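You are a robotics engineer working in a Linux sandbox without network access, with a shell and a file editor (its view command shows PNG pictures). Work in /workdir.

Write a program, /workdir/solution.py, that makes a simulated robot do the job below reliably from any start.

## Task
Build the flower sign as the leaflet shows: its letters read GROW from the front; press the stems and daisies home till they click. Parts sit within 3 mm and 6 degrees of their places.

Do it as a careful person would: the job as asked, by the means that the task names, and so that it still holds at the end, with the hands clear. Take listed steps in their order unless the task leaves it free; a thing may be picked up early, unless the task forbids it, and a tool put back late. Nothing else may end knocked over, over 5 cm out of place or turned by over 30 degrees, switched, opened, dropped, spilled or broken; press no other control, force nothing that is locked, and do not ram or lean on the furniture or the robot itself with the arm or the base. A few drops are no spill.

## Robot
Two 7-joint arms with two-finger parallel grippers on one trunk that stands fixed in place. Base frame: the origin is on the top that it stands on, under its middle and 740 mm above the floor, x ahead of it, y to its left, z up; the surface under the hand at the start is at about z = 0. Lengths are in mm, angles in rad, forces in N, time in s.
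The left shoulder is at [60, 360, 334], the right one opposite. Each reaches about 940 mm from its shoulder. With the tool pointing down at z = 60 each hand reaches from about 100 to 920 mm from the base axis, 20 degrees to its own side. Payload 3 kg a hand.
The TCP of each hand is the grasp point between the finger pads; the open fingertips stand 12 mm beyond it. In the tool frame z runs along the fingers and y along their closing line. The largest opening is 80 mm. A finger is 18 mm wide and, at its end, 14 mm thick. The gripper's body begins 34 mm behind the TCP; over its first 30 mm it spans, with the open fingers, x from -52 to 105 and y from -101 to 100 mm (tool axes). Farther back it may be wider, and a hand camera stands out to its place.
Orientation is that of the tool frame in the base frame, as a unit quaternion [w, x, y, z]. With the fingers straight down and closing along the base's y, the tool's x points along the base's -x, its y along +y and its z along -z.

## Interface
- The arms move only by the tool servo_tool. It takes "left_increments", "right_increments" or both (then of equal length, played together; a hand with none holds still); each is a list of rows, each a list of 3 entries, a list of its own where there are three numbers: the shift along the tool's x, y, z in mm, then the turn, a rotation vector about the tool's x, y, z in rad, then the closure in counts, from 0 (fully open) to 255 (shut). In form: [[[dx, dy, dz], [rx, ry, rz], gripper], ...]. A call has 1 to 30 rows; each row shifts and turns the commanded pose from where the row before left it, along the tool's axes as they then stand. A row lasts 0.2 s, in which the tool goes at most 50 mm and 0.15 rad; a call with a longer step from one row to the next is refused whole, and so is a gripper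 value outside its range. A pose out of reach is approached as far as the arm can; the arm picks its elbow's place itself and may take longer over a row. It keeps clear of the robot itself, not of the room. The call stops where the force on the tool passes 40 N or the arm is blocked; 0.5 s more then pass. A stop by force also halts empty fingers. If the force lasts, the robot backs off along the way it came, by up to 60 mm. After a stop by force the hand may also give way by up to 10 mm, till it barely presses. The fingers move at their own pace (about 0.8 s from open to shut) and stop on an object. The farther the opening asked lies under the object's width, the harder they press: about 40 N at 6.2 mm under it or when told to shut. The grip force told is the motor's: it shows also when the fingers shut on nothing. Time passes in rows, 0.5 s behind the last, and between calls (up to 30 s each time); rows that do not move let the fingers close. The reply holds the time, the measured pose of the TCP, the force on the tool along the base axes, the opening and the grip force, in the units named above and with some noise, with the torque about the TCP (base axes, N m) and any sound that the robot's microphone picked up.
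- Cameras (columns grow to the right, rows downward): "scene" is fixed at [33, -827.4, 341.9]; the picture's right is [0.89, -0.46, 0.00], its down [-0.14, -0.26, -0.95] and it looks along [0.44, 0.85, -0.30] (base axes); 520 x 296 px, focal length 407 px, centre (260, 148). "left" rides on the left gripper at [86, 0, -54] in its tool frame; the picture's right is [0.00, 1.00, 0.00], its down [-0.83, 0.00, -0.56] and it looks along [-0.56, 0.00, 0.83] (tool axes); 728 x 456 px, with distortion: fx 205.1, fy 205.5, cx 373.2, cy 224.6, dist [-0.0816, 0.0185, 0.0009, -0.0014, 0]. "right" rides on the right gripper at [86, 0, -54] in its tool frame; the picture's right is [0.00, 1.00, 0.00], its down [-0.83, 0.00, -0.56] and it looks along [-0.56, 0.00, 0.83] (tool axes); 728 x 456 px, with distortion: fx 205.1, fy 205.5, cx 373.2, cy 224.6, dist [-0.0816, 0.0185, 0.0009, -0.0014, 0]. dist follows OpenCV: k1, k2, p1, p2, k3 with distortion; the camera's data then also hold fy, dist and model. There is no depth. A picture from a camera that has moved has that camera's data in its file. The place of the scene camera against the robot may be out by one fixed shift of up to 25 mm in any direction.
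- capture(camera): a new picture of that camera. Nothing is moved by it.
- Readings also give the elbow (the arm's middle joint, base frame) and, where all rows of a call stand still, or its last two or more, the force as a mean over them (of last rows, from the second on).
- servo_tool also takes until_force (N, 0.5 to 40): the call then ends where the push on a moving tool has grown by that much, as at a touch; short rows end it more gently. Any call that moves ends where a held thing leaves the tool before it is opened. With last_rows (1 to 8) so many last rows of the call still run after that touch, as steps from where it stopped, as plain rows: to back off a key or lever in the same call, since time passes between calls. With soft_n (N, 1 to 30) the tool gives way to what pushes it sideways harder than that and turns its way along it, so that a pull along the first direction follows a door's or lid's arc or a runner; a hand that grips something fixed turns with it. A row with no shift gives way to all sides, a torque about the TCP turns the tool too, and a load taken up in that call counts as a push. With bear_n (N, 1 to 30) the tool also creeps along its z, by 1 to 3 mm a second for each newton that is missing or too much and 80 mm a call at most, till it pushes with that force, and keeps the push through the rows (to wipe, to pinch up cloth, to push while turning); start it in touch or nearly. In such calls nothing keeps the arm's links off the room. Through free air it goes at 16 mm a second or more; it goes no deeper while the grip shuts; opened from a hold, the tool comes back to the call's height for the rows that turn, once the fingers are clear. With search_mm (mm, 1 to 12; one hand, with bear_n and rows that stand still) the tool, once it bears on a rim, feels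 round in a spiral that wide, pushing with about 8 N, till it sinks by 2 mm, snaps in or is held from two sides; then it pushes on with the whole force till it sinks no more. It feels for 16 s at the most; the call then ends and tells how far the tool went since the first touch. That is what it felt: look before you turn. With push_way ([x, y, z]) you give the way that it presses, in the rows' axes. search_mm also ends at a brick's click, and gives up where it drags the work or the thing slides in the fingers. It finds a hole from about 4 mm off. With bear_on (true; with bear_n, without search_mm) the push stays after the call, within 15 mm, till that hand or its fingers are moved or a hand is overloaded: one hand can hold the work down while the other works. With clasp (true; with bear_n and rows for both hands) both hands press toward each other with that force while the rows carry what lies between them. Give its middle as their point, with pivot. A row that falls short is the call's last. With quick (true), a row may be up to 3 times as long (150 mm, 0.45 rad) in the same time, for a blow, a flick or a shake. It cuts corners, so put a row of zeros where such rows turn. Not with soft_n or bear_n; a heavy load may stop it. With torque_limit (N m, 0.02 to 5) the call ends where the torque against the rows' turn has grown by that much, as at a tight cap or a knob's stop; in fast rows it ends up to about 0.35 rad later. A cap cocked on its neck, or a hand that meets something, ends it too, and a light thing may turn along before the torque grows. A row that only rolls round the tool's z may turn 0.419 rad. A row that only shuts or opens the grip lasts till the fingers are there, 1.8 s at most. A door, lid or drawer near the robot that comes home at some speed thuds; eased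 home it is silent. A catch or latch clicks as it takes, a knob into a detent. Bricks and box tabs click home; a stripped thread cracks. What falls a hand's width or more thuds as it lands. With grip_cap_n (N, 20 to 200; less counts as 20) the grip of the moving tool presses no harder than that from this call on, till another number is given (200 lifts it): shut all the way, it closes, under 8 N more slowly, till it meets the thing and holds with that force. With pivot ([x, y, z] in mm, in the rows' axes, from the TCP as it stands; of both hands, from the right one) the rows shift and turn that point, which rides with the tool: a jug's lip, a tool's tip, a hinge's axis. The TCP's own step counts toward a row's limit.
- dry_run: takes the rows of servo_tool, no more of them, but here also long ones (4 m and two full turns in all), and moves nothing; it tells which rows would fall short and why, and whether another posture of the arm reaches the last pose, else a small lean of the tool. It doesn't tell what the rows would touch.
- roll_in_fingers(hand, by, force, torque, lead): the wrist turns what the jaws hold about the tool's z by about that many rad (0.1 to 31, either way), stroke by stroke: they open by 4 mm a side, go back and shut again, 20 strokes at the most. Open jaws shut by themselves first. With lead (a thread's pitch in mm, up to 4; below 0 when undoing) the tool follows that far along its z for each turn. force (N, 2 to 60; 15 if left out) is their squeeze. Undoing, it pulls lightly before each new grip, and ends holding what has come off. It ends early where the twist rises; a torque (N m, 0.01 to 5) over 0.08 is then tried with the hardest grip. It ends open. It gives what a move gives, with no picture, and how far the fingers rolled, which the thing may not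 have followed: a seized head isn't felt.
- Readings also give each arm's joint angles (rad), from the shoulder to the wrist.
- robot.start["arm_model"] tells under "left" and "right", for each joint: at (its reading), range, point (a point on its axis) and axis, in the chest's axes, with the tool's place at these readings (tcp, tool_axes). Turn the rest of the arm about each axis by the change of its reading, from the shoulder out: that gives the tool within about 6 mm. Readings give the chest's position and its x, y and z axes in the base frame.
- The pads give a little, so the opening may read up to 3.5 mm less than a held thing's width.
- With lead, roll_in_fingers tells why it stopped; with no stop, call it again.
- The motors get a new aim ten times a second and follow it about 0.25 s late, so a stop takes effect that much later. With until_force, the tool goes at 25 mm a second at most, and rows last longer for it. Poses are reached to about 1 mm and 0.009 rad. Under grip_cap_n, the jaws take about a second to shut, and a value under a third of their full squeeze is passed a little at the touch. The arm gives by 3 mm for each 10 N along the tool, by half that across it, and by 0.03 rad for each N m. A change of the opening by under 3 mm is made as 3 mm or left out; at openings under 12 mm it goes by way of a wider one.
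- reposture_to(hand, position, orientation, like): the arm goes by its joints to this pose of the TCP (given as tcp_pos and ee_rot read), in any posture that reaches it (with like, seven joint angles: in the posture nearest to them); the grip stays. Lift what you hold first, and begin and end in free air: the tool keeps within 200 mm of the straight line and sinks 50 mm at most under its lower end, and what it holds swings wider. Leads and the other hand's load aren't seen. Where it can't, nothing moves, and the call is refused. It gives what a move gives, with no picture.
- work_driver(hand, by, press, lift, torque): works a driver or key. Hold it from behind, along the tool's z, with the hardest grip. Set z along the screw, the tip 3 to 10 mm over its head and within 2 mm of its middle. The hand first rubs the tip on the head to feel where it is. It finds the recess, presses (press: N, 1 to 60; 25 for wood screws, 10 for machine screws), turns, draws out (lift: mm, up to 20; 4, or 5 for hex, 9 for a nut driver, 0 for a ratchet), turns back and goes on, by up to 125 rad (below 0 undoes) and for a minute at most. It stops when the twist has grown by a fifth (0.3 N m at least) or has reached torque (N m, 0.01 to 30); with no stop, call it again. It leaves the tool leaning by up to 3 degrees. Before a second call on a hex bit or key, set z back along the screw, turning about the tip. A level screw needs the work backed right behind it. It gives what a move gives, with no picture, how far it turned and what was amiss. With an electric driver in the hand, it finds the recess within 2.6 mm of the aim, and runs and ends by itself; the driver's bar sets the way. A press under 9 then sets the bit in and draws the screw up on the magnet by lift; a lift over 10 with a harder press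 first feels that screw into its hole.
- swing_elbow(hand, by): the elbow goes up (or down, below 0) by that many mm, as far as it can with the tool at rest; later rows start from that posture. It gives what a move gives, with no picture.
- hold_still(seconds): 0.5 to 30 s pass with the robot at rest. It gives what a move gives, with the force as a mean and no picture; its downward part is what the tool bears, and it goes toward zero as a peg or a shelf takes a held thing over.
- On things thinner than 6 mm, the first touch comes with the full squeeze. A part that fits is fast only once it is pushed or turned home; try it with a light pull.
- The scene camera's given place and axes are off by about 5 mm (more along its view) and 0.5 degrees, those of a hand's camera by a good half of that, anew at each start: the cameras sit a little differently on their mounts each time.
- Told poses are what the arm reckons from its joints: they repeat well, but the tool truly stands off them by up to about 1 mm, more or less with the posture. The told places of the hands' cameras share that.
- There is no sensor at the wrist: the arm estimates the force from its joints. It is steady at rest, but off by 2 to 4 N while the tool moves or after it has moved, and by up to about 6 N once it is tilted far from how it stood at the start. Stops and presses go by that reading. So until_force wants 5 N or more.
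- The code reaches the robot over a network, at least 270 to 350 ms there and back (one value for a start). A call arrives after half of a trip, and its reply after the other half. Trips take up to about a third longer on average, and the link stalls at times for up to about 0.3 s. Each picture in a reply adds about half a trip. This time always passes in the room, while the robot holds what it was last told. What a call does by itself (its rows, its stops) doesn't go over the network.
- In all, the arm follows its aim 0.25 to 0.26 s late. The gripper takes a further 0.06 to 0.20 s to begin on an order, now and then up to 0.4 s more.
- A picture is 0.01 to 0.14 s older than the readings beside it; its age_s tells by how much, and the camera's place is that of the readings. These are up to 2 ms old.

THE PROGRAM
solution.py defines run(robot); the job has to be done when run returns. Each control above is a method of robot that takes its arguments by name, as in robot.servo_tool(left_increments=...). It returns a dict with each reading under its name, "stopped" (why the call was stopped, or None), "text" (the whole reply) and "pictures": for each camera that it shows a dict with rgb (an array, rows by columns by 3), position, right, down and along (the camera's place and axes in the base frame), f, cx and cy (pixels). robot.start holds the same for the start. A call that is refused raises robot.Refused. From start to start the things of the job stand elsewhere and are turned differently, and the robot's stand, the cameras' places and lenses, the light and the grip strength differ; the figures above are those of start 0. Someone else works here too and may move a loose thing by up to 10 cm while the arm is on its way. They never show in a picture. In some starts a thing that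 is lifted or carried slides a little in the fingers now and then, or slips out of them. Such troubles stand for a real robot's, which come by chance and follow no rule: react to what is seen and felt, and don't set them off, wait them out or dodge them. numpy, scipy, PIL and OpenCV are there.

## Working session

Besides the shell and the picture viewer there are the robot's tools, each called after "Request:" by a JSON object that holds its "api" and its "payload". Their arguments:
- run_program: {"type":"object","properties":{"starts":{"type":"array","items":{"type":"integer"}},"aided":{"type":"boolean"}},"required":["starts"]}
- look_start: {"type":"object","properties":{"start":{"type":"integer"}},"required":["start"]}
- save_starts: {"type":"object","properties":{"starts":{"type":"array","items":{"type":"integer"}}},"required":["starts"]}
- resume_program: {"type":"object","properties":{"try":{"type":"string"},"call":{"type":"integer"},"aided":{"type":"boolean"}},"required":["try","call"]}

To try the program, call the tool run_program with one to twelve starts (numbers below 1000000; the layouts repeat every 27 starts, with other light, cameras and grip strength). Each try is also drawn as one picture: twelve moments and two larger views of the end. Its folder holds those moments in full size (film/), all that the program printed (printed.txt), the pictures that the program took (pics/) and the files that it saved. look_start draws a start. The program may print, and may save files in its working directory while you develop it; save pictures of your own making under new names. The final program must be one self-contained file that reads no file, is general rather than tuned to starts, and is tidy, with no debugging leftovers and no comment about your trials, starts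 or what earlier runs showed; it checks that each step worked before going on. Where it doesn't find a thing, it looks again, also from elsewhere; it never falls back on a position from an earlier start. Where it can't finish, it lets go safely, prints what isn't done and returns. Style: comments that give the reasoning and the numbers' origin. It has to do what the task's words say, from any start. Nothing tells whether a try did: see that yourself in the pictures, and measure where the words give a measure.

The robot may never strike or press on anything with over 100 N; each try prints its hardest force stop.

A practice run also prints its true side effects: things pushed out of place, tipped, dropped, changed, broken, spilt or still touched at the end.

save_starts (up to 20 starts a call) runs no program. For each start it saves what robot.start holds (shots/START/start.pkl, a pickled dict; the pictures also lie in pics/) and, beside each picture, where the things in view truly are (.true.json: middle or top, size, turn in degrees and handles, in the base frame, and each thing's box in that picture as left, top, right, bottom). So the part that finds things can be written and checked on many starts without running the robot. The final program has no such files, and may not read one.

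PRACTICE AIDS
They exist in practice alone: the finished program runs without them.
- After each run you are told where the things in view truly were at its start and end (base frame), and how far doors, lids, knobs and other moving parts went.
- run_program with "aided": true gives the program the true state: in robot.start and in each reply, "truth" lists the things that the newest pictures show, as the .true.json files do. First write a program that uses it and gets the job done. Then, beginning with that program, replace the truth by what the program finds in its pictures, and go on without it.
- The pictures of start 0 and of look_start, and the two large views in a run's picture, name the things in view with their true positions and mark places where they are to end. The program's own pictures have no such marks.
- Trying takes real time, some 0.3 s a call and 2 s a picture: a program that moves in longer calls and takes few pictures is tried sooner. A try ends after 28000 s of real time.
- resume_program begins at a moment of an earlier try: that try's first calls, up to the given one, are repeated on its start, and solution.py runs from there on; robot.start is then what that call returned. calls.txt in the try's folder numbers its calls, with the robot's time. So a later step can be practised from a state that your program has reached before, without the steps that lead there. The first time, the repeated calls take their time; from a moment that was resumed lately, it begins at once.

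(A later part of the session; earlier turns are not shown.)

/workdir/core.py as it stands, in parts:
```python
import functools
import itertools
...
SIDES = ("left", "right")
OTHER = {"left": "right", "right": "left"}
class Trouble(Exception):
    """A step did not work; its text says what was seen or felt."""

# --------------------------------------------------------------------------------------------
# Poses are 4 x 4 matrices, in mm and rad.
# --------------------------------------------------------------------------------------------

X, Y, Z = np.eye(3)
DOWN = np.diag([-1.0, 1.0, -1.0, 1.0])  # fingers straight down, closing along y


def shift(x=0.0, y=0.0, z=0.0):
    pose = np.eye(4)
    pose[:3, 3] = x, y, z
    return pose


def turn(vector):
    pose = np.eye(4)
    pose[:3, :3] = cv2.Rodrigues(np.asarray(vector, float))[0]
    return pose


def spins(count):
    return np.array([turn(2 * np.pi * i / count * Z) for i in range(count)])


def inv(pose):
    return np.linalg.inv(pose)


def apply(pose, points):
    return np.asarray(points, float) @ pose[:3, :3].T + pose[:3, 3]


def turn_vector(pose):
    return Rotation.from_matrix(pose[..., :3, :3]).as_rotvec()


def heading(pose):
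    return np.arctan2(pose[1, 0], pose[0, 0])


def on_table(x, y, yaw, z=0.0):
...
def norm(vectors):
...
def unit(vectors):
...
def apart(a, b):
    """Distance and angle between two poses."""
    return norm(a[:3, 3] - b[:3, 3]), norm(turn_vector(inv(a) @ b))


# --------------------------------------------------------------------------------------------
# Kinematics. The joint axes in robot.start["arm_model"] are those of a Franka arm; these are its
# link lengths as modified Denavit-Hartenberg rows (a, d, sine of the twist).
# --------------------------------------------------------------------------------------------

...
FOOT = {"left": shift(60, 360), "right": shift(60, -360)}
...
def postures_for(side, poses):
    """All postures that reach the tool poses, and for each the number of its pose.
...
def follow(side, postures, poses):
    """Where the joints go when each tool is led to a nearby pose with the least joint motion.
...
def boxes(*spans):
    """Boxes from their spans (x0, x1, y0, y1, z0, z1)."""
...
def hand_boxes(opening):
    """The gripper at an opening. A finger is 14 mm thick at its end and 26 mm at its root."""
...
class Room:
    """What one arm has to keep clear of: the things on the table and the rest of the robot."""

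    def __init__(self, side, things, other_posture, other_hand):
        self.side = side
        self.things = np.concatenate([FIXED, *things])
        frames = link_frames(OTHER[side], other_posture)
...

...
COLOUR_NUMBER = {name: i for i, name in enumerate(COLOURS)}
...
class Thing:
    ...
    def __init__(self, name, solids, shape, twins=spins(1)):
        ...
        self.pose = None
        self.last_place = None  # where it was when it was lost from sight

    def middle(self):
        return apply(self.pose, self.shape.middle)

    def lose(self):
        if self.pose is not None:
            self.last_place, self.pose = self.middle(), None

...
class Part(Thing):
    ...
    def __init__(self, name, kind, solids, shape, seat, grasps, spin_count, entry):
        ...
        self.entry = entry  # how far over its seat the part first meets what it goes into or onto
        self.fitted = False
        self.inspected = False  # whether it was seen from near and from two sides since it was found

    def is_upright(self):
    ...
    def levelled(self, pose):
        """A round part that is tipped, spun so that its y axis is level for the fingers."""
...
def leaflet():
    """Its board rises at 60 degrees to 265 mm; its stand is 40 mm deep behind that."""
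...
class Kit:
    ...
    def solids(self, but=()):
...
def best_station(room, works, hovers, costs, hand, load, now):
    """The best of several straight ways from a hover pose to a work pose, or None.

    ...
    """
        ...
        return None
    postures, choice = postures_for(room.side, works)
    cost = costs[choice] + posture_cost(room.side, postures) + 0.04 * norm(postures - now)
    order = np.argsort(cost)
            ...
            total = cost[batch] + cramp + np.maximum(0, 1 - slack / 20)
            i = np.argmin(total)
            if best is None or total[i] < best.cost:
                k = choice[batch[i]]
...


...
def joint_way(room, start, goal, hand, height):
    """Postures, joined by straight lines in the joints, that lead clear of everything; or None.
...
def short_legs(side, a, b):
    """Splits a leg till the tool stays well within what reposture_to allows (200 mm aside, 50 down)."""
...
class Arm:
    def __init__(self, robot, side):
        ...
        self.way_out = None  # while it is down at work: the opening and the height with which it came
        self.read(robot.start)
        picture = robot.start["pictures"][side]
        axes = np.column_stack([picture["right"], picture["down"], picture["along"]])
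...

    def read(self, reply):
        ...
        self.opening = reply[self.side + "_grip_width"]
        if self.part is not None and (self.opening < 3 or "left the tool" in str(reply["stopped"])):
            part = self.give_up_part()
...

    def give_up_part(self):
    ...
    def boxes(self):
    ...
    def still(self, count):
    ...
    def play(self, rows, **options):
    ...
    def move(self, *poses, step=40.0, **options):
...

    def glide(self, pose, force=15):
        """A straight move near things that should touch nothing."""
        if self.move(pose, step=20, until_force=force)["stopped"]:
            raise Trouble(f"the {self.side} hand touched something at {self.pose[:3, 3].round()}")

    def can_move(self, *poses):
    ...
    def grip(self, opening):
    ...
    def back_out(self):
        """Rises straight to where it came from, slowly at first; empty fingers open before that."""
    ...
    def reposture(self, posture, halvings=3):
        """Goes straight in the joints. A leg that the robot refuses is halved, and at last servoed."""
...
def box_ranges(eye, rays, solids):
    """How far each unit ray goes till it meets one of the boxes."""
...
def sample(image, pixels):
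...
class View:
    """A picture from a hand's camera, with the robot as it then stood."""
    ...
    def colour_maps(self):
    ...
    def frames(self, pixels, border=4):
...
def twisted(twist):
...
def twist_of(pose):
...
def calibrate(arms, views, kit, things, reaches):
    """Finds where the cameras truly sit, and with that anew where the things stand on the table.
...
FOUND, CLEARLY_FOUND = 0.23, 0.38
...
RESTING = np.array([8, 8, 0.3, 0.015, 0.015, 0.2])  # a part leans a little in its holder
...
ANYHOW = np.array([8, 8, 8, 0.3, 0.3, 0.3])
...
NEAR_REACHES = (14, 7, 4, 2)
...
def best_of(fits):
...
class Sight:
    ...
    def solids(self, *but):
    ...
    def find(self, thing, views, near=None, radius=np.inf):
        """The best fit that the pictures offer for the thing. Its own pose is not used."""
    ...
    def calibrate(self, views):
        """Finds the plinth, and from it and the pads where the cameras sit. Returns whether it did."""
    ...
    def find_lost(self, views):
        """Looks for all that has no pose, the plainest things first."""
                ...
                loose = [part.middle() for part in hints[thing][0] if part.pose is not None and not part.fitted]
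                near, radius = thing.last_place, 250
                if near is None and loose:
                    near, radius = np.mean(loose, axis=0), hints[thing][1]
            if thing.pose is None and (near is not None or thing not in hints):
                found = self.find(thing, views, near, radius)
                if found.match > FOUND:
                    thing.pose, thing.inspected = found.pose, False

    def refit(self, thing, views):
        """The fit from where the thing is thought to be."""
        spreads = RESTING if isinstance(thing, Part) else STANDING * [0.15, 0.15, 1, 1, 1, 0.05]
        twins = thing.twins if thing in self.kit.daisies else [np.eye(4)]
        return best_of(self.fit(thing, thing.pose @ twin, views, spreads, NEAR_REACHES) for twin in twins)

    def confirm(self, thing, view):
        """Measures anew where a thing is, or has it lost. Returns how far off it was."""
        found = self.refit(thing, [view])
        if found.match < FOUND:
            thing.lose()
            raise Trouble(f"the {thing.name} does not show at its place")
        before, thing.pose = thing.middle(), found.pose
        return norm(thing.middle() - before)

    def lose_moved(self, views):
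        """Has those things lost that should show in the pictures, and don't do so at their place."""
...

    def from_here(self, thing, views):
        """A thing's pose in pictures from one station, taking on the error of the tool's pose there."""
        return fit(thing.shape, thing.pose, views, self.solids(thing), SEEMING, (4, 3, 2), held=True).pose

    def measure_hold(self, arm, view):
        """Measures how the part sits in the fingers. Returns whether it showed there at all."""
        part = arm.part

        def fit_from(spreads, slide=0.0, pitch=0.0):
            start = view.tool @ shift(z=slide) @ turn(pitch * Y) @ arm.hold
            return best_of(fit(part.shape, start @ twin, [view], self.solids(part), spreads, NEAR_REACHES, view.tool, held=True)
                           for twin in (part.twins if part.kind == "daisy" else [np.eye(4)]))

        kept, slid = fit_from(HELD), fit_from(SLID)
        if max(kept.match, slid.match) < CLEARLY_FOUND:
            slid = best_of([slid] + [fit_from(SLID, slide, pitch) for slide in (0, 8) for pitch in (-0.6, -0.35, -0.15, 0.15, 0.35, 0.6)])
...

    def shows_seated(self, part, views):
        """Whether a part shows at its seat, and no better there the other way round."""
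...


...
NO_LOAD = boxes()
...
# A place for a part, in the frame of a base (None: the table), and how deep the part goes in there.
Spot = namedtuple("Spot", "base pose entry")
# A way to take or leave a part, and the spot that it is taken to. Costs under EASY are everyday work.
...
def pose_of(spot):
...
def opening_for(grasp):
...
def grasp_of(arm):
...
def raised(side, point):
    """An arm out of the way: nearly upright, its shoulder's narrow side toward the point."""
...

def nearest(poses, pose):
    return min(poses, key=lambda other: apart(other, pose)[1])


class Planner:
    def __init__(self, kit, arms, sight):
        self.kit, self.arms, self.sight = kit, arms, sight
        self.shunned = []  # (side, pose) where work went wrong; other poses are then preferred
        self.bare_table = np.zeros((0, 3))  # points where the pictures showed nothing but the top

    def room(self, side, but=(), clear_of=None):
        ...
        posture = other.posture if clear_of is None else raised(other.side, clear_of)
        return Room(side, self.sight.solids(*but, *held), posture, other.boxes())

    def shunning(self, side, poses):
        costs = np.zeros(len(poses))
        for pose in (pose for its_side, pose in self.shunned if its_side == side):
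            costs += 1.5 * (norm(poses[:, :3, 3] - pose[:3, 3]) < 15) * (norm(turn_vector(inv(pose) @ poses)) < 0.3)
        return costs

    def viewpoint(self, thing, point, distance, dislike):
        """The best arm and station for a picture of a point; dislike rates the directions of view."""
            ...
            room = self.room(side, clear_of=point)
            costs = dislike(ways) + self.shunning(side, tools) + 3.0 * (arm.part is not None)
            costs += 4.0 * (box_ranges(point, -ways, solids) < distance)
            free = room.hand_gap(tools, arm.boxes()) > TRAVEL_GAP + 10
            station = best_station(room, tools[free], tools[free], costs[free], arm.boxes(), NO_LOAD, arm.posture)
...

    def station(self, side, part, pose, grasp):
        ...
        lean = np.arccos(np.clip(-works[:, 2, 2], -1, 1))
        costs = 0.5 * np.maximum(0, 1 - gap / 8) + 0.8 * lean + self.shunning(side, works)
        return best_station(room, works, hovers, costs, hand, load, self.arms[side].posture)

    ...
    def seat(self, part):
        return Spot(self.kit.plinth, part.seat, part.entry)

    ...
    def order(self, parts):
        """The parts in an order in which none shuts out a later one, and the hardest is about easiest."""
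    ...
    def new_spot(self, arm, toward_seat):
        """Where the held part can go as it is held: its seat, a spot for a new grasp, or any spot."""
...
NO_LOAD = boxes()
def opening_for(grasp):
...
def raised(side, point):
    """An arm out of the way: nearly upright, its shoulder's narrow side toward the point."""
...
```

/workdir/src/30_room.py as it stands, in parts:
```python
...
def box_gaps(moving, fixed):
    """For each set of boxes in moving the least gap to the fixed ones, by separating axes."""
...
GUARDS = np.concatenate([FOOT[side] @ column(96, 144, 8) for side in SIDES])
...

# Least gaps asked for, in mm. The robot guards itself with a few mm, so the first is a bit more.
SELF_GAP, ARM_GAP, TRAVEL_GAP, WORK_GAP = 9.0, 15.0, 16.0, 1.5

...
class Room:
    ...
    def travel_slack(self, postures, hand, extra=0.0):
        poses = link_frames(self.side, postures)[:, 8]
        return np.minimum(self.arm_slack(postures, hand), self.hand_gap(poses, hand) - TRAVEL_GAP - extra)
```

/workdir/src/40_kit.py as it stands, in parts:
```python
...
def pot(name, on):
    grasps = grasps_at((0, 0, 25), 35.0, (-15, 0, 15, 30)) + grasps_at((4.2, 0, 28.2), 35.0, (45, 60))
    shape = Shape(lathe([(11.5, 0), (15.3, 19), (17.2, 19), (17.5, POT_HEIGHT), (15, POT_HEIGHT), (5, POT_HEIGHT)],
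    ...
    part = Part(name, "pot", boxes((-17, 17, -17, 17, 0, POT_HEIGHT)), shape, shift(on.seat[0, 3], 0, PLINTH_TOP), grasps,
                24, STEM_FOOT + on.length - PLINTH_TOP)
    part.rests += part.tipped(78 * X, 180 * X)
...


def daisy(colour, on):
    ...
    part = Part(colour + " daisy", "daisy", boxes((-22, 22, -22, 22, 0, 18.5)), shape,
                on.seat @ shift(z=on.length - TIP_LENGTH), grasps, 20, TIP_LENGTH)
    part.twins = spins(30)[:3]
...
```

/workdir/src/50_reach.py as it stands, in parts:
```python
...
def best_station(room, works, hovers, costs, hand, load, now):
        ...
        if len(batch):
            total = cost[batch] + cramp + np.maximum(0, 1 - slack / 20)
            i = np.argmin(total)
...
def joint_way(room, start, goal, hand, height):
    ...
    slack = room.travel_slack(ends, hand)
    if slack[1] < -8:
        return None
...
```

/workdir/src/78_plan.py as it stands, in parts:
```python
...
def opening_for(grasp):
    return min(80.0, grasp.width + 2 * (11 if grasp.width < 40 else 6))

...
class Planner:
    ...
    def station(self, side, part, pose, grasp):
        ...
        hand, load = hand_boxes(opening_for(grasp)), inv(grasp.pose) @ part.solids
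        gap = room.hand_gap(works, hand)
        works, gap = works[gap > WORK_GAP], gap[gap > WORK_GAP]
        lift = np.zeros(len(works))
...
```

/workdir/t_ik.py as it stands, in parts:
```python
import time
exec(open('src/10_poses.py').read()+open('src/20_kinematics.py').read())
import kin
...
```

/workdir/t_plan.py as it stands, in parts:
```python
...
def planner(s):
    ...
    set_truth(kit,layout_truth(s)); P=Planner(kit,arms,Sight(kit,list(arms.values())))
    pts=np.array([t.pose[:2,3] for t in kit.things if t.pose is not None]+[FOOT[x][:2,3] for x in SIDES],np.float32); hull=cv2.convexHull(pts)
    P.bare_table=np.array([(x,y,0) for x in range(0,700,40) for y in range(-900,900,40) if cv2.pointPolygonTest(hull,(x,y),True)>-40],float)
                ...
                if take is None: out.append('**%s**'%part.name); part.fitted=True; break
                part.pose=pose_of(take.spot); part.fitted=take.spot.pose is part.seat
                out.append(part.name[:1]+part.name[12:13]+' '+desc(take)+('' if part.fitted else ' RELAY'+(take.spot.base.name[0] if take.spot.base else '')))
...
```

```bash
cd /workdir; cp -r src src_bak1; python3 - <<'EOF'
import re
def sub(f,a,b,n=1):
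    s=open(f).read(); assert a in s,(f,a); open(f,'w').write(s.replace(a,b,n))
sub('src/30_room.py','''# Least gaps asked for, in mm. The robot guards itself with a few mm, so the first is a bit more.
SELF_GAP, ARM_GAP, TRAVEL_GAP, WORK_GAP = 9.0, 15.0, 16.0, 1.5''','''# Least gaps in mm: robot to itself, links to things, hand to things on its way and at its work.
SELF_GAP, ARM_GAP, TRAVEL_GAP, WORK_GAP = 1.0, 8.0, 16.0, 1.5
# The robot's own guard sets in at 0 to 9 mm by these shapes. So the first two gaps are to be this
# much wider wherever that can be had; where it can't, a dry run has the last word.
SPARE = 8.0''')
sub('src/30_room.py','np.minimum(self.arm_slack(postures, hand), self','np.minimum(self.arm_slack(postures, hand) - SPARE, self')
sub('src/50_reach.py','np.maximum(0, 1 - slack / 20)','np.interp(slack, (0, SPARE, SPARE + 20), (4, 1, 0))')
sub('src/50_reach.py','if slack[1] < -8:','if slack[1] < -SPARE - 2:')
sub('src/40_kit.py','''grasps = grasps_at((0, 0, 25), 35.0, (-15, 0, 15, 30)) + grasps_at((4.2, 0, 28.2), 35.0, (45, 60))''',
 '''# Only a hand that leans well over gets past the stem on the way down.
    grasps = grasps_at((0, 0, 25), 35.0, (-30, -15, 0, 15, 30)) + grasps_at((0, 0, 24), 35.0, (38, 45, 52, 60, 68, 76), short=6)''')
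sub('src/40_kit.py','24, STEM_FOOT + on.length','48, STEM_FOOT + on.length')
sub('src/40_kit.py','grasps, 20, TIP_LENGTH','grasps, 40, TIP_LENGTH')
sub('src/78_plan.py','''    return min(80.0, grasp.width + 2 * (11 if grasp.width < 40 else 6))''','''    return min(80.0, grasp.width + 9)''')
sub('src/78_plan.py','''        gap = room.hand_gap(works, hand)
        works, gap''','''        works = works[box_gaps(works[:, None] @ hand, GUARDS) > SELF_GAP]
        gap = room.hand_gap(works, hand)
        works, gap''')
EOF
export OMP_NUM_THREADS=1; (timeout 500 python3 t_plan.py 5,15,23,24,0,1,2,6,8,9,10,11,12,13 > o1.txt 2>&1 &) ; timeout 500 python3 t_plan.py 3,4,7,18,20,25,14,16,17,19,21,22,26 > o2.txt 2>&1; cat o1.txt o2.txt
```

```text
5 W l0 0.9 | G r0 0.4 | O r0 0.9 | R r0 1.3 | s l0 0.7 | l r15 0.7 | ps r45 2.1 | pl r45 2.9 | p l0 0.6 | w l0 2.8 15s 
15 G l0 2.5 | R l45 3.3 | O l35 1.5 | W l24 1.0 | l r-15 1.2 | s r0 0.1 | pl r-30 6.3 RELAY | pl l45 1.7 | **['white daisy', 'purple daisy']** | **white daisy** | p r0 0.5 22s ['pot for the short stem']
23 G r0 0.5 | W l0 1.0 | R r0 0.6 | O r0 1.0 | l r30 1.4 | s l0 0.4 | **['pot for the long stem', 'pot for the short stem']** | **pot for the long stem** | ps l38 2.2 | w r0 0.8 | p l-15 1.6 24s 
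24 G r0 0.2 | W r0 0.4 | R r0 0.1 | O r0 0.1 | s r0 0.4 | l r0 0.5 | ps l45 1.4 | pl r60 4.9 | p l0 1.2 | w l0 0.6 48s 
0 G r0 0.4 | R r0 0.2 | W l0 0.8 | O r0 0.5 | l r15 0.8 | s l0 0.2 | pl r45 2.6 | ps l45 1.8 | w r0 1.1 | p l0 0.7 14s 
1 W l30@ 2.2 | O l45 1.8 | R l0 2.3 | G l0 1.1 | l l0 0.2 | ps r15 1.0 | pl l45 1.8 | p l-15 3.7 | w l0 0.8 12s ['short stem']
2 G l24 1.3 | R r0 0.6 | O l0 0.7 | W l0 0.2 | l r0 0.6 | s l0 0.2 | pl r45 2.3 | ps r45 1.8 | w r0 0.5 | p l0 0.5 11s 
6 W l0 2.1 | O l24 1.5 | R l24 1.0 | G l0 0.7 | s r-15 1.2 | l l0 0.2 | ps l45 1.7 | pl r45 1.7 | p l30 1.9 | w r0 0.4 17s 
8 R lw-15 2.6 | O l30@ 2.2 | G l15@ 2.8 | W l0 0.5 | l r30 1.3 | s r30 1.0 | pl r45 2.9 | ps r45 1.7 | w r30 1.8 | p r15 1.3 14s 
9 G r0 2.9 RELAYp | G rw0 1.9 | R r45 2.8 | O r-12 1.3 | W l24 1.3 | l r15 0.8 | s r0 0.4 | pl l60 3.0 | ps l45 1.5 | w r0 0.8 | p r0 0.6 18s 
10 G r-12 1.2 | R r0 0.6 | O l0 0.9 | W l0 0.2 | l r15 0.8 | s l0 0.3 | pl r45 2.2 | ps l52 2.6 | w r0 0.7 | p l0 0.7 13s 
11 G r-12 1.2 | R r0 0.7 | O l35 1.7 | W l0 0.8 | l l30 1.6 | s l0 0.2 | pl r45 2.4 | ps r45 1.8 | w r0 0.5 | p l0 0.5 13s 
12 R l24 3.0 | G l45 3.0 | O l24 1.6 | W l-24 1.0 | l r-15 1.1 | s r0 0.1 | pl l45 1.9 | ps r38 1.7 | w l30 1.8 | p r0 0.5 25s 
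13 G l0 0.6 | R l0 0.7 | O l0 0.7 | W l0 0.2 | pl r-15 1.3 | ps l-30 2.0 | w l0 1.0 | p r0 0.6 11s ['flower holder', 'long stem', 'short stem']
3 G r-12 2.6 RELAYp | G r35 1.6 | O l35 1.5 | W l12 1.0 | R l55 4.0 RELAYl | R r24 1.8 | l r0 0.8 | s l0 0.2 | pl l45 2.5 | ps l45 1.9 | w r0 0.7 | p r0 0.8 42s 
4 W l75@ 4.0 | O l45 1.9 | R l35 1.4 | G l0 1.3 | s l45 2.1 | l l0 0.3 | ps l45 2.2 | pl r45 1.7 | w l0 0.8 23s ['purple daisy']
7 W l30@ 2.4 | O l45 1.8 | R l60@ 4.0 | G l0 1.8 | pl r30 1.1 | w r0 0.6 21s ['flower holder', 'long stem', 'short stem', 'pot for the short stem', 'purple daisy']
18 G l0 3.9 RELAYp | G rw-15 2.9 | R l24 5.4 RELAYl | R l45@ 4.4 | O l35 1.9 | W l24 1.2 | l l30 1.5 | s r0 0.1 | pl l45 1.9 | w l30 1.8 | p r0 0.6 44s ['pot for the short stem']
20 G l0 3.9 RELAYp | G rw-15 2.9 | R l-45@ 5.4 | O l35 1.9 | W l24 1.2 | l r30 1.7 | s r0 0.1 | pl l45 2.2 | w r30 1.9 32s ['pot for the short stem', 'purple daisy']
25 G l0 4.3 RELAYp | G rw0 3.3 | R l24 6.0 RELAYl | R l60@ 5.0 | O l-35 2.1 | W l24 1.3 | l r15 1.4 | s r0 0.2 | pl l45 1.8 | ps l45 1.7 | w r15 1.4 40s ['purple daisy']
14 W r0@ 1.5 | O r0 0.6 | R r0 0.4 | G r0 0.5 | s r0 0.6 | l r0 0.3 | ps r45 3.0 | pl l45 3.3 | p r15 0.9 | w r0 0.5 23s 
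16 G l12 1.3 | R r0 0.6 | W l0 0.5 | O l0 1.1 | l r15 1.1 | s l0 0.3 | pl r45 2.1 | ps l38 1.9 | w r0 0.7 | p l30 1.8 12s 
17 O rw-15 3.0 | W l0 1.6 | G r0 0.4 | R r-12 1.5 | s l0 0.6 | l r0 0.2 | pl r0 3.1 RELAY | pl r45 2.1 | ps l0 3.1 RELAY | ps l38 2.1 | **['white daisy', 'purple daisy']** | **white daisy** | p l0 0.6 29s 
19 G r12 1.1 | R r-24 2.0 | O l12 0.9 | W l0 0.5 | pl r15 0.9 | ps l-15 0.8 | w r0 1.2 | p l0 0.5 9s ['flower holder', 'long stem', 'short stem']
21 W r0 0.4 | G r0 0.7 | O r0 0.1 | R r0 0.2 | s r0 0.3 | l r0 0.6 | ps l38 2.8 | pl l45 1.6 | p r30 2.5 | w l0 0.4 11s 
22 G l0 0.8 | R l-12 1.0 | O r24 1.4 | W r0 0.7 | l r30 1.2 | s r0 0.6 | pl r45 1.6 | ps r45 1.4 | w r15 1.5 12s ['purple daisy']
26 G l0 2.1 | R l24 1.4 | O l12 1.0 | W l0 0.3 | l r30 1.4 | s l0 0.2 | pl l45 2.4 | ps l45 2.1 | w r0 0.7 | p r0 0.6 12s 
```

```bash
cd /workdir; python3 - <<'EOF'
def sub(f,a,b,n=1):
    s=open(f).read(); assert a in s,(f,a); open(f,'w').write(s.replace(a,b,n))
# room and shunning
sub('src/30_room.py','''    def __init__(self, side, things, other_posture, other_hand):
        self.side = side
''','''    def __init__(self, side, things, other_posture, other_hand, shunned):
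        self.side, self.shunned = side, shunned
''')
sub('src/50_reach.py','''    postures, choice = postures_for(room.side, works)
''','''    for station in room.shunned:
        near = (norm(works[:, :3, 3] - station.work[:3, 3]) < 15) & (norm(turn_vector(inv(station.work) @ works)) < 0.18)
        costs = costs + 1.2 * near
    postures, choice = postures_for(room.side, works)
''')
sub('src/50_reach.py','''            i = np.argmin(total)
''','''            total += sum(np.exp(-(norm(way - station.posture) / 0.5) ** 2) for station in room.shunned)
            i = np.argmin(total)
''')
f='src/78_plan.py'
sub(f,'''        self.shunned = []  # (side, pose) where work went wrong; other poses are then preferred
''','''        self.shunned = {side: [] for side in SIDES}  # stations where work went wrong
        self.unseen = [boxes((-1000, 1000, -1000, 1000, 0, 250))]  # kept out of till the table has been seen
''')
sub(f,'''        return Room(side, self.sight.solids(*but, *held), posture, other.boxes())

    def shunning(self, side, poses):
        costs = np.zeros(len(poses))
        for pose in (pose for its_side, pose in self.shunned if its_side == side):
            costs += 1.5 * (norm(poses[:, :3, 3] - pose[:3, 3]) < 15) * (norm(turn_vector(inv(pose) @ poses)) < 0.3)
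        return costs
''','''        return Room(side, self.sight.solids(*but, *held) + self.unseen, posture, other.boxes(), self.shunned[side])
''')
sub(f,'''            costs = dislike(ways) + self.shunning(side, tools) + 3.0 * (arm.part is not None)
            costs += 4.0 * (box_ranges(point, -ways, solids) < distance)
''','''            # An arm that holds a part does the looking itself: to make way it would have to lift it high.
            costs = dislike(ways) + 4.0 * (box_ranges(point, -ways, solids) < distance) + 6.0 * (self.arms[OTHER[side]].part is not None)
''')
sub(f,' + 0.8 * lean + self.shunning(side, works)',' + 0.8 * lean')
# kit
f='src/40_kit.py'
sub(f,'''        self.last_place = None  # where it was when it was lost from sight
''','''        self.last_pose = None  # while it is lost from sight
''')
sub(f,'''        return apply(self.pose, self.shape.middle)
''','''        return apply(self.last_pose if self.pose is None else self.pose, self.shape.middle)
''')
sub(f,'self.last_place, self.pose = self.middle(), None','self.last_pose, self.pose = self.pose, None')
sub(f,'''        self.fitted = False
''','''        self.clicks = kind in ("stem", "daisy")
        self.fitted = False
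''')
# sight
f='src/75_sight.py'
sub(f,'''                near, radius = thing.last_place, 250
                if near is None and loose:
''','''                if thing.last_pose is not None:
                    near, radius = thing.middle(), 250
                elif loose:
''')
sub(f,'''                found = self.find(thing, views, near, radius)
                if found.match > FOUND:
                    thing.pose, thing.inspected = found.pose, False
''','''                found = self.find(thing, views, near, radius)
                if isinstance(thing, Part) and thing.last_pose is not None and kit.plinth.pose is not None:
                    found = best_of([found, self.fit_at_seat(thing, views)])  # it may have slipped into its place
                if found.match > FOUND:
                    # Once letters hide its slots, the plinth looks the same either way round.
                    turned_little = thing is kit.plinth and any(part.fitted for part in kit.letters)
                    thing.pose = nearest(found.pose @ thing.twins, thing.last_pose) if turned_little else found.pose
                    thing.inspected = False
''')
sub(f,'''        """Measures anew where a thing is, or has it lost. Returns how far off it was."""
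        found = self.refit(thing, [view])
        if found.match < FOUND:
            thing.lose()
            raise Trouble(f"the {thing.name} does not show at its place")
        before, thing.pose = thing.middle(), found.pose
        return norm(thing.middle() - before)
''','''        """Measures anew where a thing is. If it has moved, so may others: it is then given as lost."""
        found = self.refit(thing, [view])
        if found.match < FOUND or norm(apply(found.pose, thing.shape.middle) - thing.middle()) > 8:
            thing.lose()
            raise Trouble(f"the {thing.name} does not show at its place")
        thing.pose = found.pose
''')
sub(f,'''    def from_here(self, thing, views):
        """A thing's pose in pictures from one station, taking on the error of the tool's pose there."""
        return fit(thing.shape, thing.pose, views,''','''    def from_here(self, thing, view):
        """A thing's pose as one picture has it, taking on the error of the told tool pose there."""
        return fit(thing.shape, thing.pose, [view],''')
sub(f,'''        part = arm.part

        def fit_from(spreads, slide=0.0, pitch=0.0):
            start = view.tool @ shift(z=slide) @ turn(pitch * Y) @ arm.hold
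            return best_of(fit(part.shape, start @ twin, [view], self.solids(part), spreads, NEAR_REACHES, view.tool, held=True)
                           for twin in (part.twins if part.kind == "daisy" else [np.eye(4)]))
''','''        part = arm.part
        frame = view.tool @ turn(np.arctan2(arm.hold[0, 2], arm.hold[2, 2]) * Y)  # z along the part
        twins, spin = (part.twins, [0, 0, 0, 0, 0, 0.1]) if part.kind == "daisy" else (spins(1), 0)

        def fit_from(spreads, slide=0.0, pitch=0.0):
            starts = view.tool @ shift(z=slide) @ turn(pitch * Y) @ arm.hold @ twins
            return best_of(fit(part.shape, start, [view], self.solids(part), spreads + spin, NEAR_REACHES, frame, held=True)
                           for start in starts)
''')
s=open(f).read(); i=s.index('    def shows_seated')
s=s[:i]+'''    def fit_at_seat(self, part, views):
        """The fit at a part's seat. A letter is taken to face the wrong way only if that fits clearly better."""
        spreads = [1.5, 1.5, 1.5, 0.03, 0.03, 0.03 if part.kind == "letter" else 0.15]
        right, *turned = (self.fit(part, self.kit.plinth.pose @ part.seat @ twin, views, spreads, (6, 3, 2)) for twin in part.twins)
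        return best_of([right] + [found for found in turned if part.kind != "letter" or found.match > 1.15 * right.match])

    def is_seated(self, part, pose):
        """By the task's measure: within 3 mm and 6 degrees of its place."""
        seat = self.kit.plinth.pose @ part.seat
        distance, angle = apart(nearest(seat @ part.spins, pose), pose)
        tilt = np.arccos(min(1, pose[2, 2]))
        return distance < 3 and (angle if part.kind == "letter" else tilt) < np.radians(6)

    def shows_seated(self, part, views):
        found = self.fit_at_seat(part, views)
        return found.match > FOUND and self.is_seated(part, found.pose)

    def bare_table(self, views):
        """Points of the table top round which the pictures show nothing else for a hand's width."""
        points = np.array([(x, y, 0.0) for x in range(0, 700, 40) for y in range(-880, 900, 40)])
        patch = np.concatenate([spins(16) @ [radius, 0, 0, 0] for radius in (0, 15, 30, 45, 60)])[:, :3]
        bare = np.zeros(len(points), bool)
        for view in views:
            pixels = view.pixels(points[:, None] + patch)
            bare |= np.all(view.frames(pixels) & (sample(view.colour_maps[COLOUR_NUMBER["table"]], pixels) > 40), axis=1)
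        return points[bare]


'''
open(f,'w').write(s)
sub('src/78_plan.py','''def nearest(poses, pose):
    return min(poses, key=lambda other: apart(other, pose)[1])


''','')
sub('src/10_poses.py','''    return norm(a[:3, 3] - b[:3, 3]), norm(turn_vector(inv(a) @ b))
''','''    return norm(a[:3, 3] - b[:3, 3]), norm(turn_vector(inv(a) @ b))


def nearest(poses, pose):
    """That of the poses which is turned the least against the pose."""
    return poses[np.argmin(norm(turn_vector(inv(pose) @ poses)))]
''')
f='src/60_arm.py'
sub(f,'''        self.read(robot.start)
''','''        self.clicked = False  # whether a click was heard since the part was taken
        self.read(robot.start)
''')
sub(f,'''        if self.part is not None and (self.opening''','''        self.clicked |= any(sound in str(reply.get("heard")) for sound in ("snap", "click"))
        if self.part is not None and (self.opening''')
sub(f,'''    def glide(self, pose, force=15):
        """A straight move near things that should touch nothing."""
        if self.move(pose, step=20, until_force=force)["stopped"]:
            raise Trouble(f"the {self.side} hand touched something at {self.pose[:3, 3].round()}")
''','''    def glide(self, *poses):
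        """Straight moves near things that should touch nothing."""
        stopped = self.move(*poses, step=20, until_force=12)["stopped"]
        distance, angle = apart(self.pose, poses[-1])
        if stopped or distance > 3 or angle > 0.04:
            raise Trouble(f"the {self.side} hand ended {distance:.0f} mm from its aim ({stopped or 'with no stop'})")
''')
open('src/80_job.py','w').write('''# --------------------------------------------------------------------------------------------
# Getting about and looking round.
# --------------------------------------------------------------------------------------------

# Where a camera looks straight down from, with y on its arm's side. The first set covers all
# that the arms reach; the second shows what stood behind something in the first.
SURVEYS = [((140, 680, 480), (380, 450, 500), (380, 100, 500)), ((330, 720, 460), (540, 280, 460), (250, 30, 460))]
LOOKING_DOWN = turn(np.pi * unit(X + Y))


class Scout:
    def __init__(self, robot):
        self.robot, self.kit = robot, Kit()
        self.arms = {side: Arm(robot, side) for side in SIDES}
        self.sight = Sight(self.kit, list(self.arms.values()))
        self.planner = Planner(self.kit, self.arms, self.sight)

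    def look(self, arm):
        """A picture, after a rest that lets the arm catch up with its aim."""
        arm.read(self.robot.hold_still(seconds=0.5))
        return View(self.robot.capture(camera=arm.side)["pictures"][arm.side], arm, self.sight.arms)

    def travel(self, arm, posture):
        arm.back_out()
        room = self.planner.room(arm.side)
        # Nothing but the leaflet (265 mm) stands higher than the finished sign (157 mm).
        for height in (290 if self.kit.leaflet.pose is None else 165, 0):
            way = joint_way(room, arm.posture, posture, arm.boxes(), height)
            if way is not None:
                for stop in (stop for a, b in zip(way, way[1:]) for stop in short_legs(arm.side, a, b)):
                    arm.reposture(stop)
                return
        raise Trouble(f"there is no clear way for the {arm.side} arm")

    def go_to(self, arm, station):
        """Raises the other arm if it is at all in the way, and goes to the station's hover pose."""
        other, point = self.arms[OTHER[arm.side]], station.work[:3, 3]
        postures = np.array([station.posture, follow(arm.side, [station.posture], station.work[None])[0][0]])
        slack, best = (self.planner.room(arm.side, clear_of=where).arm_slack(postures, arm.boxes()) for where in (None, point))
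        clear = raised(other.side, point)
        with self.shunning(arm, station):
            if np.abs(other.posture - clear)[1:].max() > 0.3 or np.any(slack < best - 1):
                self.travel(other, clear)
            self.travel(arm, station.posture)

    @contextlib.contextmanager
    def shunning(self, arm, station):
        """If what is done within goes wrong, other stations are preferred from then on."""
        try:
            yield
        except Trouble:
            self.planner.shunned[arm.side].append(station)
            raise

    def survey(self, eyes):
        views = []
        for arm, (x, y, z) in itertools.product(self.arms.values(), eyes):
            foot = FOOT[arm.side][:3, 3]
            eye = np.array([x, y * np.sign(foot[1]), z])
            outward = np.arctan2(eye[1] - foot[1], eye[0] - foot[0])  # the fingers then hide the far side only
            asides = np.array([0, -0.3, 0.3])
            tools = np.array([on_table(*eye[:2], outward + aside, z) for aside in asides]) @ LOOKING_DOWN @ inv(arm.mount)
            station = best_station(self.planner.room(arm.side, clear_of=eye), tools, tools, np.abs(asides), arm.boxes(), NO_LOAD, arm.posture)
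            if station and arm.part is None:
                self.go_to(arm, station)
                arm.grip(80)
                views.append(self.look(arm))
        return views

    def views_of(self, thing, point, distance, best_way):
        """Pictures of a point, each from a new side and about along or against the best way."""
        taken = []

        def dislike(ways):
            return 3 * (1 - np.abs(ways @ best_way)) + sum(np.interp(ways @ way, (0.6, 1), (0, 4)) for way in taken)

        for _ in range(4):
            option = self.planner.viewpoint(thing, point, distance, dislike)
            if option:
                self.go_to(self.arms[option.side], option.station)
                view = self.look(self.arms[option.side])
                taken.append(view.pose[:3, 2])
                yield view

    def get_overview(self):
        """Finds where the cameras sit and where everything stands."""
        for arm in self.arms.values():
            arm.move(shift(z=420 - arm.pose[2, 3]) @ arm.pose)
        views = []
        for eyes in SURVEYS:
            if any(thing.pose is None for thing in self.kit.things):
                views += self.survey(eyes)
                if self.kit.plinth.pose is not None or self.sight.calibrate(views):
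                    self.sight.find_lost(views)
        if self.kit.plinth.pose is None:
            raise Trouble("the plinth was not found")
        self.planner.unseen, self.planner.bare_table = [], self.sight.bare_table(views)

    def find_again(self, needed):
        """Looks for needed things that were lost: round their last place, and then all over."""
        def take_in(views):
            self.sight.lose_moved(views)
            self.sight.find_lost(views)

        for thing in needed:
            if thing.pose is None and thing.last_pose is not None:
                take_in(list(itertools.islice(self.views_of(thing, thing.middle(), 330, Z), 2)))
        for eyes in SURVEYS:
            if any(thing.pose is None for thing in needed):
                take_in(self.survey(eyes))
        for thing in needed:
            if thing.pose is None:
                raise Trouble(f"the {thing.name} was not found")

    def inspect(self, part):
        """A closer look, to tell which way a G or an R faces or how a tipped part lies."""
        views = []
        for view in self.views_of(part, part.middle(), 220, part.pose[:3, 1] if part.kind == "letter" else np.zeros(3)):
            views.append(view)
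            if part.is_upright():
                second, best = sorted((self.sight.fit(part, part.pose @ twin, views, RESTING, NEAR_REACHES) for twin in part.twins),
                                      key=lambda found: found.match)
                if best.match > max(CLEARLY_FOUND, 1.25 * second.match):
                    break
            else:
                best = best_of([self.sight.fit(part, part.pose @ twin, views, ANYHOW, NEAR_REACHES) for twin in part.twins]
                               + [self.sight.find(part, views, part.middle(), 30)] * (len(views) > 1))
                if len(views) > 1:
                    break
        if not views or best.match < FOUND:
            part.lose()
            raise Trouble(f"the {part.name} does not show at its place")
        part.pose, part.inspected = best.pose, True

    def review(self, parts, views):
        """Makes sure that the parts sit in their places, by the given pictures or else by new ones."""
        plinth = self.kit.plinth
        doubted = [part for part in parts if not (views and self.sight.shows_seated(part, views))]
        if doubted:
            middle = np.mean([apply(plinth.pose @ part.seat, part.shape.middle) for part in doubted], axis=0)
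            for view in self.views_of(doubted[0], middle, 260, plinth.pose[:3, 1]):
                self.sight.confirm(plinth, view)
                views = views + [view]
                doubted = [part for part in doubted if not self.sight.shows_seated(part, [view])]
                if not doubted:
                    break
        # What was felt to go home is taken again only if it is plainly seen elsewhere.
        for part in doubted:
            found = best_of([self.sight.fit_at_seat(part, views), self.sight.find(part, views, middle, 300)])
            if found.match > CLEARLY_FOUND and not self.sight.is_seated(part, found.pose):
                part.fitted, part.pose, part.inspected = False, found.pose, False
                raise Trouble(f"the {part.name} shows out of its place")
        return doubted


''')
open('src/85_build.py','w').write('''# --------------------------------------------------------------------------------------------
# The job.
# --------------------------------------------------------------------------------------------

class Builder(Scout):
    def __init__(self, robot):
        super().__init__(robot)
        self.queue = []  # the order in which the parts of the present step are fitted
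        self.misses = 0  # how often the part now held has failed to go in
        self.unconfirmed = []  # parts that were felt to go home but did not show there

    def come_over(self, arm, station, opening):
        """Goes to the hover pose of a station, where fingers with this opening have room."""
        if arm.part is None and opening < arm.opening:
            arm.back_out()
            arm.grip(opening)
        self.go_to(arm, station)
        if arm.part is None:
            arm.grip(opening)
        arm.way_out = opening, arm.pose[2, 3]

    def descend(self, arm, part, work, height):
        """Goes down from the hover pose to that height over the work, if the whole way is free."""
        opening, top = arm.way_out
        way = [shift(z=up) @ work for up in np.linspace(top - work[2, 3], 0, 8)]
        if self.planner.room(arm.side, but=[part]).hand_gap(way, hand_boxes(opening)).min() < 0.3:
            raise Trouble(f"the hand has too little room with the {part.name}")
        if not arm.can_move(way[0], work):
            raise Trouble(f"the {arm.side} arm does not get down there with the {part.name}")
        arm.glide(way[0], shift(z=height) @ work)

    def take_up(self, part, take):
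        arm, grasp, station = self.arms[take.side], take.grasp, take.station

        def aim():
            self.sight.confirm(part, self.look(arm))
            return nearest(part.levelled(part.pose) @ part.spins @ grasp.pose, station.work)

        self.come_over(arm, station, opening_for(grasp))
        with self.shunning(arm, station):
            self.descend(arm, part, aim(), 25)
            arm.glide(aim())
            work = aim()
            if apart(arm.pose, work)[0] > 1.5:
                arm.glide(work)
            arm.grip(0)
            # The pads give, so the opening reads up to 3.5 mm less than the width.
            if not -5 < arm.opening - grasp.width < 2.5:
                part.lose()
                raise Trouble(f"the fingers closed to {arm.opening:.0f} mm on the {part.name}, not to {grasp.width:.0f}")
        # The pads centre and square the part; along them it stays as it was seen.
        arm.hold = twisted(twist_of(inv(arm.pose) @ work) * [1, 0, 1, 0, 1, 0]) @ inv(grasp.pose)
        arm.part, arm.clicked, self.misses = part, False, 0
        arm.back_out()

    def put_in(self, arm, spot):
        """Brings the held part down to a spot, as far as a light push takes it."""
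        part = arm.part
        station = self.planner.station(arm.side, part, pose_of(spot), grasp_of(arm))
        if station is None:
            raise Trouble(f"the {arm.side} arm cannot put the {part.name} down as it holds it")

        def aim():
            view, place = self.look(arm), spot.pose
            self.sight.measure_hold(arm, view)
            if spot.base is not None:
                self.sight.confirm(spot.base, view)
                place = self.sight.from_here(spot.base, view) @ spot.pose
                place = on_table(*place[:2, 3], heading(place), place[2, 3])
            return nearest(place @ part.spins @ inv(arm.hold), station.work)

        def height():
            return arm.pose[2, 3] - work[2, 3]

        self.come_over(arm, station, opening_for(grasp_of(arm)))
        with self.shunning(arm, station):
            self.descend(arm, part, aim(), spot.entry + 10)
            # A daisy meets its catch so soon that a miss can't be told from it: the click will tell.
            rim = max(spot.entry - 3.5, 2.5) if part.kind != "daisy" else spot.entry + 2
            for _ in range(2):
                work = aim()
                arm.glide(shift(z=spot.entry + 4) @ work)
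                arm.move(shift(z=spot.entry + 1) @ work, shift(z=-1.5) @ work, step=4, until_force=13)
                if height() < rim:
                    break
                arm.move(shift(z=3) @ arm.pose)
            else:
                arm.play(arm.still(2), bear_n=12, search_mm=4, push_way=(-arm.pose[2, :3]).tolist())
            if height() < rim and height() > 2 and not part.clicks:
                arm.move(shift(z=-height() - 4) @ arm.pose, step=4, until_force=20)
            if height() > (rim if part.clicks else 2.5):
                raise Trouble(f"the {part.name} stopped {height():.0f} mm over its place")

    def press_home(self, arm):
        # Push fits take up to 30 N; the arm gives 3 mm for each 10 N, so the aim lies well below.
        for force in (22, 34):
            if not arm.clicked:
                arm.move(shift(z=-12) @ arm.pose, step=1.5, until_force=force)
        if not arm.clicked:
            raise Trouble(f"the {arm.part.name} did not click")

    def put_down(self, arm, spot):
        part = arm.part
        self.misses += 1
        arm.clicked = False
        self.put_in(arm, spot)
        if spot.is_seat and part.clicks:
            self.press_home(arm)
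        arm.give_up_part()
        part.pose, part.fitted = nearest(pose_of(spot) @ part.spins, part.pose), spot.is_seat
        arm.back_out()
        if spot.is_seat:
            self.review([part], [self.look(arm)])

    def advance(self, steps):
        """Does the next piece of work that these steps need. Returns whether they are all done."""
        holder = next((arm for arm in self.arms.values() if arm.part is not None), None)
        if holder:
            self.find_again([self.kit.plinth])
            self.put_down(holder, self.planner.new_spot(holder, toward_seat=self.misses < 3))
            return False
        self.find_again([self.kit.plinth])
        pending = next(filter(None, ([part for part in step if not part.fitted] for step in steps)), None)
        if pending is None:
            self.unconfirmed = self.review(sum(steps, []), [])
            return True
        self.find_again([thing for thing in self.kit.things if thing.last_pose is not None and thing.pose is None] + pending)
        for part in pending:
            if not part.clicks and self.sight.is_seated(part, part.pose):
                part.fitted = True
                return False
            if not part.inspected and (part.name in ("G", "R") or not part.is_upright()):
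                self.inspect(part)
        self.queue = [part for part in self.queue if not part.fitted] or self.planner.order(pending)
        take = self.planner.take(self.queue[0])
        if take is None:
            raise Trouble(f"no way was found to take the {self.queue[0].name}")
        self.take_up(self.queue[0], take)
        self.put_down(self.arms[take.side], take.spot)
        return False

    def build(self):
        self.get_overview()
        for count, step in enumerate(self.kit.steps, 1):
            for _ in range(2 * len(step) + 10):
                try:
                    if self.advance(self.kit.steps[:count]):
                        break
                except (Trouble, self.robot.Refused) as trouble:
                    print("Setback:", trouble)
                    self.queue = []
            else:
                raise Trouble("there were too many setbacks")

    def clear_away(self):
        """Sets down what is still held, and raises both arms clear of everything."""
        for arm in self.arms.values():
            with contextlib.suppress(Trouble, self.robot.Refused):
                if arm.part is not None:
                    self.put_down(arm, self.planner.new_spot(arm, toward_seat=False))
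            with contextlib.suppress(Trouble, self.robot.Refused):
                if arm.part is not None:  # no proper spot: straight down till it rests on something
                    arm.way_out = opening_for(grasp_of(arm)), arm.pose[2, 3]
                    arm.move(shift(z=-arm.pose[2, 3]) @ arm.pose, step=20, until_force=7)
                    arm.give_up_part()
            arm.back_out()
        for arm in self.arms.values():
            with contextlib.suppress(Trouble, self.robot.Refused):
                self.travel(arm, raised(arm.side, FOOT[arm.side][:3, 3] + X))


def run(robot):
    builder = Builder(robot)
    try:
        builder.build()
    except (Trouble, robot.Refused) as trouble:
        print("Giving up:", trouble)
    builder.clear_away()
    missing = [part.name for part in builder.kit.parts if not part.fitted]
    print("Not in place: " + ", ".join(missing) if missing else "The sign is built.")
    if builder.unconfirmed:
        print("Felt to go home, but not seen there:", ", ".join(part.name for part in builder.unconfirmed))
''')
sub('src/10_poses.py','import functools','import contextlib\nimport functools')
sub('src/78_plan.py','Spot = namedtuple("Spot", "base pose entry")','Spot = namedtuple("Spot", "base pose entry is_seat", defaults=[False])')
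sub('src/78_plan.py','Spot(self.kit.plinth, part.seat, part.entry)','Spot(self.kit.plinth, part.seat, part.entry, True)')
sub('t_plan.py',"    pts=np.array","    P.unseen=[]\n    pts=np.array")
sub('t_plan.py',"take.spot.pose is part.seat","take.spot.is_seat")
EOF
cat > dev.py <<'EOF'
# ---- development hooks ----
import pickle, time, json, os, traceback
np.set_printoptions(precision=2,suppress=True,linewidth=220)
_LOG=open('log.txt','w'); _T0=time.time()
def log(*a): _print(*a,file=_LOG,flush=True)
_print=print
def print(*a): _print(*a); log('PRINT',*a)
class Spy:
    def __init__(s,r): s._r=r; s.start=r.start; s.Refused=r.Refused; s.n=0; s.clock=0; s.truth=r.start.get('truth'); s.npic=0; s.last=None
    def __getattr__(s,name):
        f=getattr(s._r,name)
        def g(**kw):
            s.n+=1
            short={k:(len(v) if 'increments' in k else v) for k,v in kw.items() if k not in('position','orientation','like','push_way')}
            try: d=f(**kw)
            except s.Refused as e:
                log('  #%d'%s.n,name,short,'REFUSED',str(e)[:300]); raise
            s.clock=d.get('clock',s.clock)
            if 'truth' in d: s.truth=d['truth']
            side=kw.get('hand') or ('left' if 'left_increments' in kw else 'right')
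            if name=='capture': s.last=d['pictures'][kw['camera']]; return d
            if name=='hold_still' and not d.get('heard'): return d
            extra={k:(v[:250] if isinstance(v,str) else v) for k,v in d.items() if not k.startswith(('left_','right_','chest','text','truth','pictures','clock','head','stopped in','stops so')) and 'joints allow' not in k and v is not None}
            if name=='dry_run': log('  #%d'%s.n,'dry',side[0],extra or 'ok'); return d
            q=np.array(d[side+'_joint angles'])
            log('  #%d %.1f'%(s.n,s.clock),name[:5],short,np.array(d[side+'_tcp_pos']),'F',np.array(d[side+'_contact_force']),'w',d[side+'_grip_width'],d[side+'_grasp_force'],'q',q,('dq %.2f'%np.abs(q-kw['like']).max() if 'like' in kw else ''),extra or '')
            return d
        return g
NAMES={'G':'gee letter','R':'ar letter','O':'oh letter','W':'double-u letter','plinth':'sign plinth'}
def tname(p): return NAMES.get(p.name) or {'pot':'little pot','daisy':'daisy head'}.get(getattr(p,'kind',''),p.name)
def centre(p): return np.array([0,0,14.]) if 'flower holder' in p.name else np.array([0,0,133.]) if p.name=='leaflet' else p.solids[0,:3,3]
B=None
def err(p,pose):
    if pose is None or not B.robot.truth: return ''
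    c=apply(pose,centre(p)); L=[t for t in B.robot.truth if t['name']==tname(p)]
    if not L: return 'no truth'
    t=min(L,key=lambda t:norm(t['centre']-c)); dy=(np.degrees(heading(pose))-t['yaw']+180)%360-180
    return 'err %s tilt %.1f/%s'%(np.round(c-t['centre'],1),np.degrees(np.arccos(min(1,pose[2,2]))),t['tilt'])+(' dyaw %.1f'%dy if getattr(p,'kind','letter')=='letter' else '')
def wrap(cls,name,after=None,before=None):
    old=getattr(cls,name)
    def new(self,*a,**k):
        if before: before(self,*a,**k)
        t=time.process_time(); r=old(self,*a,**k)
        if after: after(self,r,time.process_time()-t,*a,**k)
        return r
    setattr(cls,name,new)
def _look(b,v,t,arm):
    R=b.robot; n=R.npic; R.npic+=1
    st=dict(side=arm.side,pic=R.last,truth=R.truth,arms={s:dict(pose=a.pose,posture=a.posture,opening=a.opening,part=a.part and a.part.name,hold=a.hold,mount=a.mount,camera_error=a.camera_error,cast=a.cast) for s,a in b.arms.items()},
            poses={t.name:t.pose for t in b.kit.things},fitted=[p.name for p in b.kit.parts if p.fitted])
    pickle.dump(st,open('view%03d.pkl'%n,'wb')); log('  #%d view%03d'%(R.n,n),arm.side)
wrap(Scout,'look',_look)
wrap(Sight,'refit',lambda s,r,t,th,views:log('   refit',th.name,'m %.2f n %d'%(r.match,r.length),'moved',np.round(apply(r.pose,th.shape.middle)-th.middle(),1),err(th,r.pose)))
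wrap(Sight,'find',lambda s,r,t,th,*a:log('   find',th.name,'m %.2f n %d %.1fs'%(r.match,r.length,t),r.pose is not None and r.pose[:3,3].round(),err(th,r.pose)))
wrap(Sight,'from_here',lambda s,r,t,th,v:log('   here',th.name,np.round(twist_of(inv(th.pose)@r)*[1,1,1,57,57,57],2)))
wrap(Sight,'fit_at_seat',lambda s,r,t,p,v:log('   seat',p.name,'m %.2f n %d'%(r.match,r.length),np.round(twist_of(inv(s.kit.plinth.pose@p.seat)@r.pose)*[1,1,1,57,57,57],1),s.is_seated(p,r.pose)))
_H=[None]; _FITS=[]; _fit=fit
def fit(*a,**k):
    r=_fit(*a,**k); _FITS.append(r.match); return r
def _mh0(s,arm,v): _H[0]=arm.hold; _FITS.clear()
def _mh(s,r,t,arm,v):
    d=twist_of(arm.hold@inv(_H[0]))*[1,1,1,57,57,57]; log('   hold',arm.part.name,r,'m',np.round(_FITS[:6],2),'foot moved',np.round(arm.hold[:3,3]-_H[0][:3,3],1),'pitch %.1f'%d[4],err(arm.part,arm.pose@arm.hold))
wrap(Sight,'measure_hold',_mh,_mh0)
wrap(Scout,'inspect',lambda s,r,t,p:log('   inspected',p.name,np.round(_FITS[:12],2),err(p,p.pose)),lambda s,p:(log('INSPECT',p.name),_FITS.clear()))
wrap(Scout,'review',lambda s,r,t,*a:r and log('DOUBTED',[p.name for p in r]),lambda s,ps,v:log('REVIEW',[p.name for p in ps] if len(ps)<2 else len(ps)))
wrap(Scout,'get_overview',lambda s,r,t:log('OVERVIEW %.0fs'%t,'missing',[p.name for p in s.kit.things if p.pose is None],'bare',len(s.planner.bare_table),'cam',[np.round(twist_of(a.camera_error)*[1,1,1,57,57,57],1) for a in s.arms.values()]))
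wrap(Planner,'order',lambda s,r,t,ps:log('ORDER',[p.name for p in r],'%.0fs'%t))
def desc(t): return '%s%s%.0f%s cost %.1f'%(t.side[0],'w' if t.grasp.width>50 else '',np.degrees(np.arcsin(t.grasp.pose[2,0])),'@' if abs(t.grasp.pose[0,3])>9 else '',t.cost)
wrap(Builder,'take_up',None,lambda s,p,t:log('=== TAKE',p.name,desc(t),'' if t.spot.is_seat else 'RELAY','real %.0f'%(time.time()-_T0)))
wrap(Builder,'put_down',lambda s,r,t,a,spot:log('=== DONE'),lambda s,a,spot:log('=== PUT',a.part.name,'seat' if spot.is_seat else ('spot',spot.base and spot.base.name,spot.pose[:3,3])))
_move=Arm.move
def _mv(self,*poses,**k):
    r=_move(self,*poses,**k)
    if k.get('until_force')==13: log('LEFT',self.part.name,'%.1f'%(self.pose[2,3]-poses[-1][2,3]-1.5),'of',self.part.entry,r.get('heard') or '')
    if k.get('until_force',0)>19: log('PRESS',k['until_force'],r.get('heard') or '')
    return r
Arm.move=_mv
_init=Builder.__init__
def _bi(self,robot):
    global B
    B=self; _init(self,robot)
Builder.__init__=_bi
_run=run
def run(robot):
    robot=Spy(robot); pickle.dump(robot.start,open('start.pkl','wb'))
    try: _run(robot)
    except Exception: log(traceback.format_exc()); raise
    log('END real %.0f cpu %.0f clock %.0f calls %d pics %d'%(time.time()-_T0,time.process_time(),robot.clock,robot.n,robot.npic))
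EOF
./build.sh dev.py; ./mk.sh; python3 -m pyflakes core.py 2>&1 | head
```

```text
2052 solution.py
python3.13: No module named pyflakes
```

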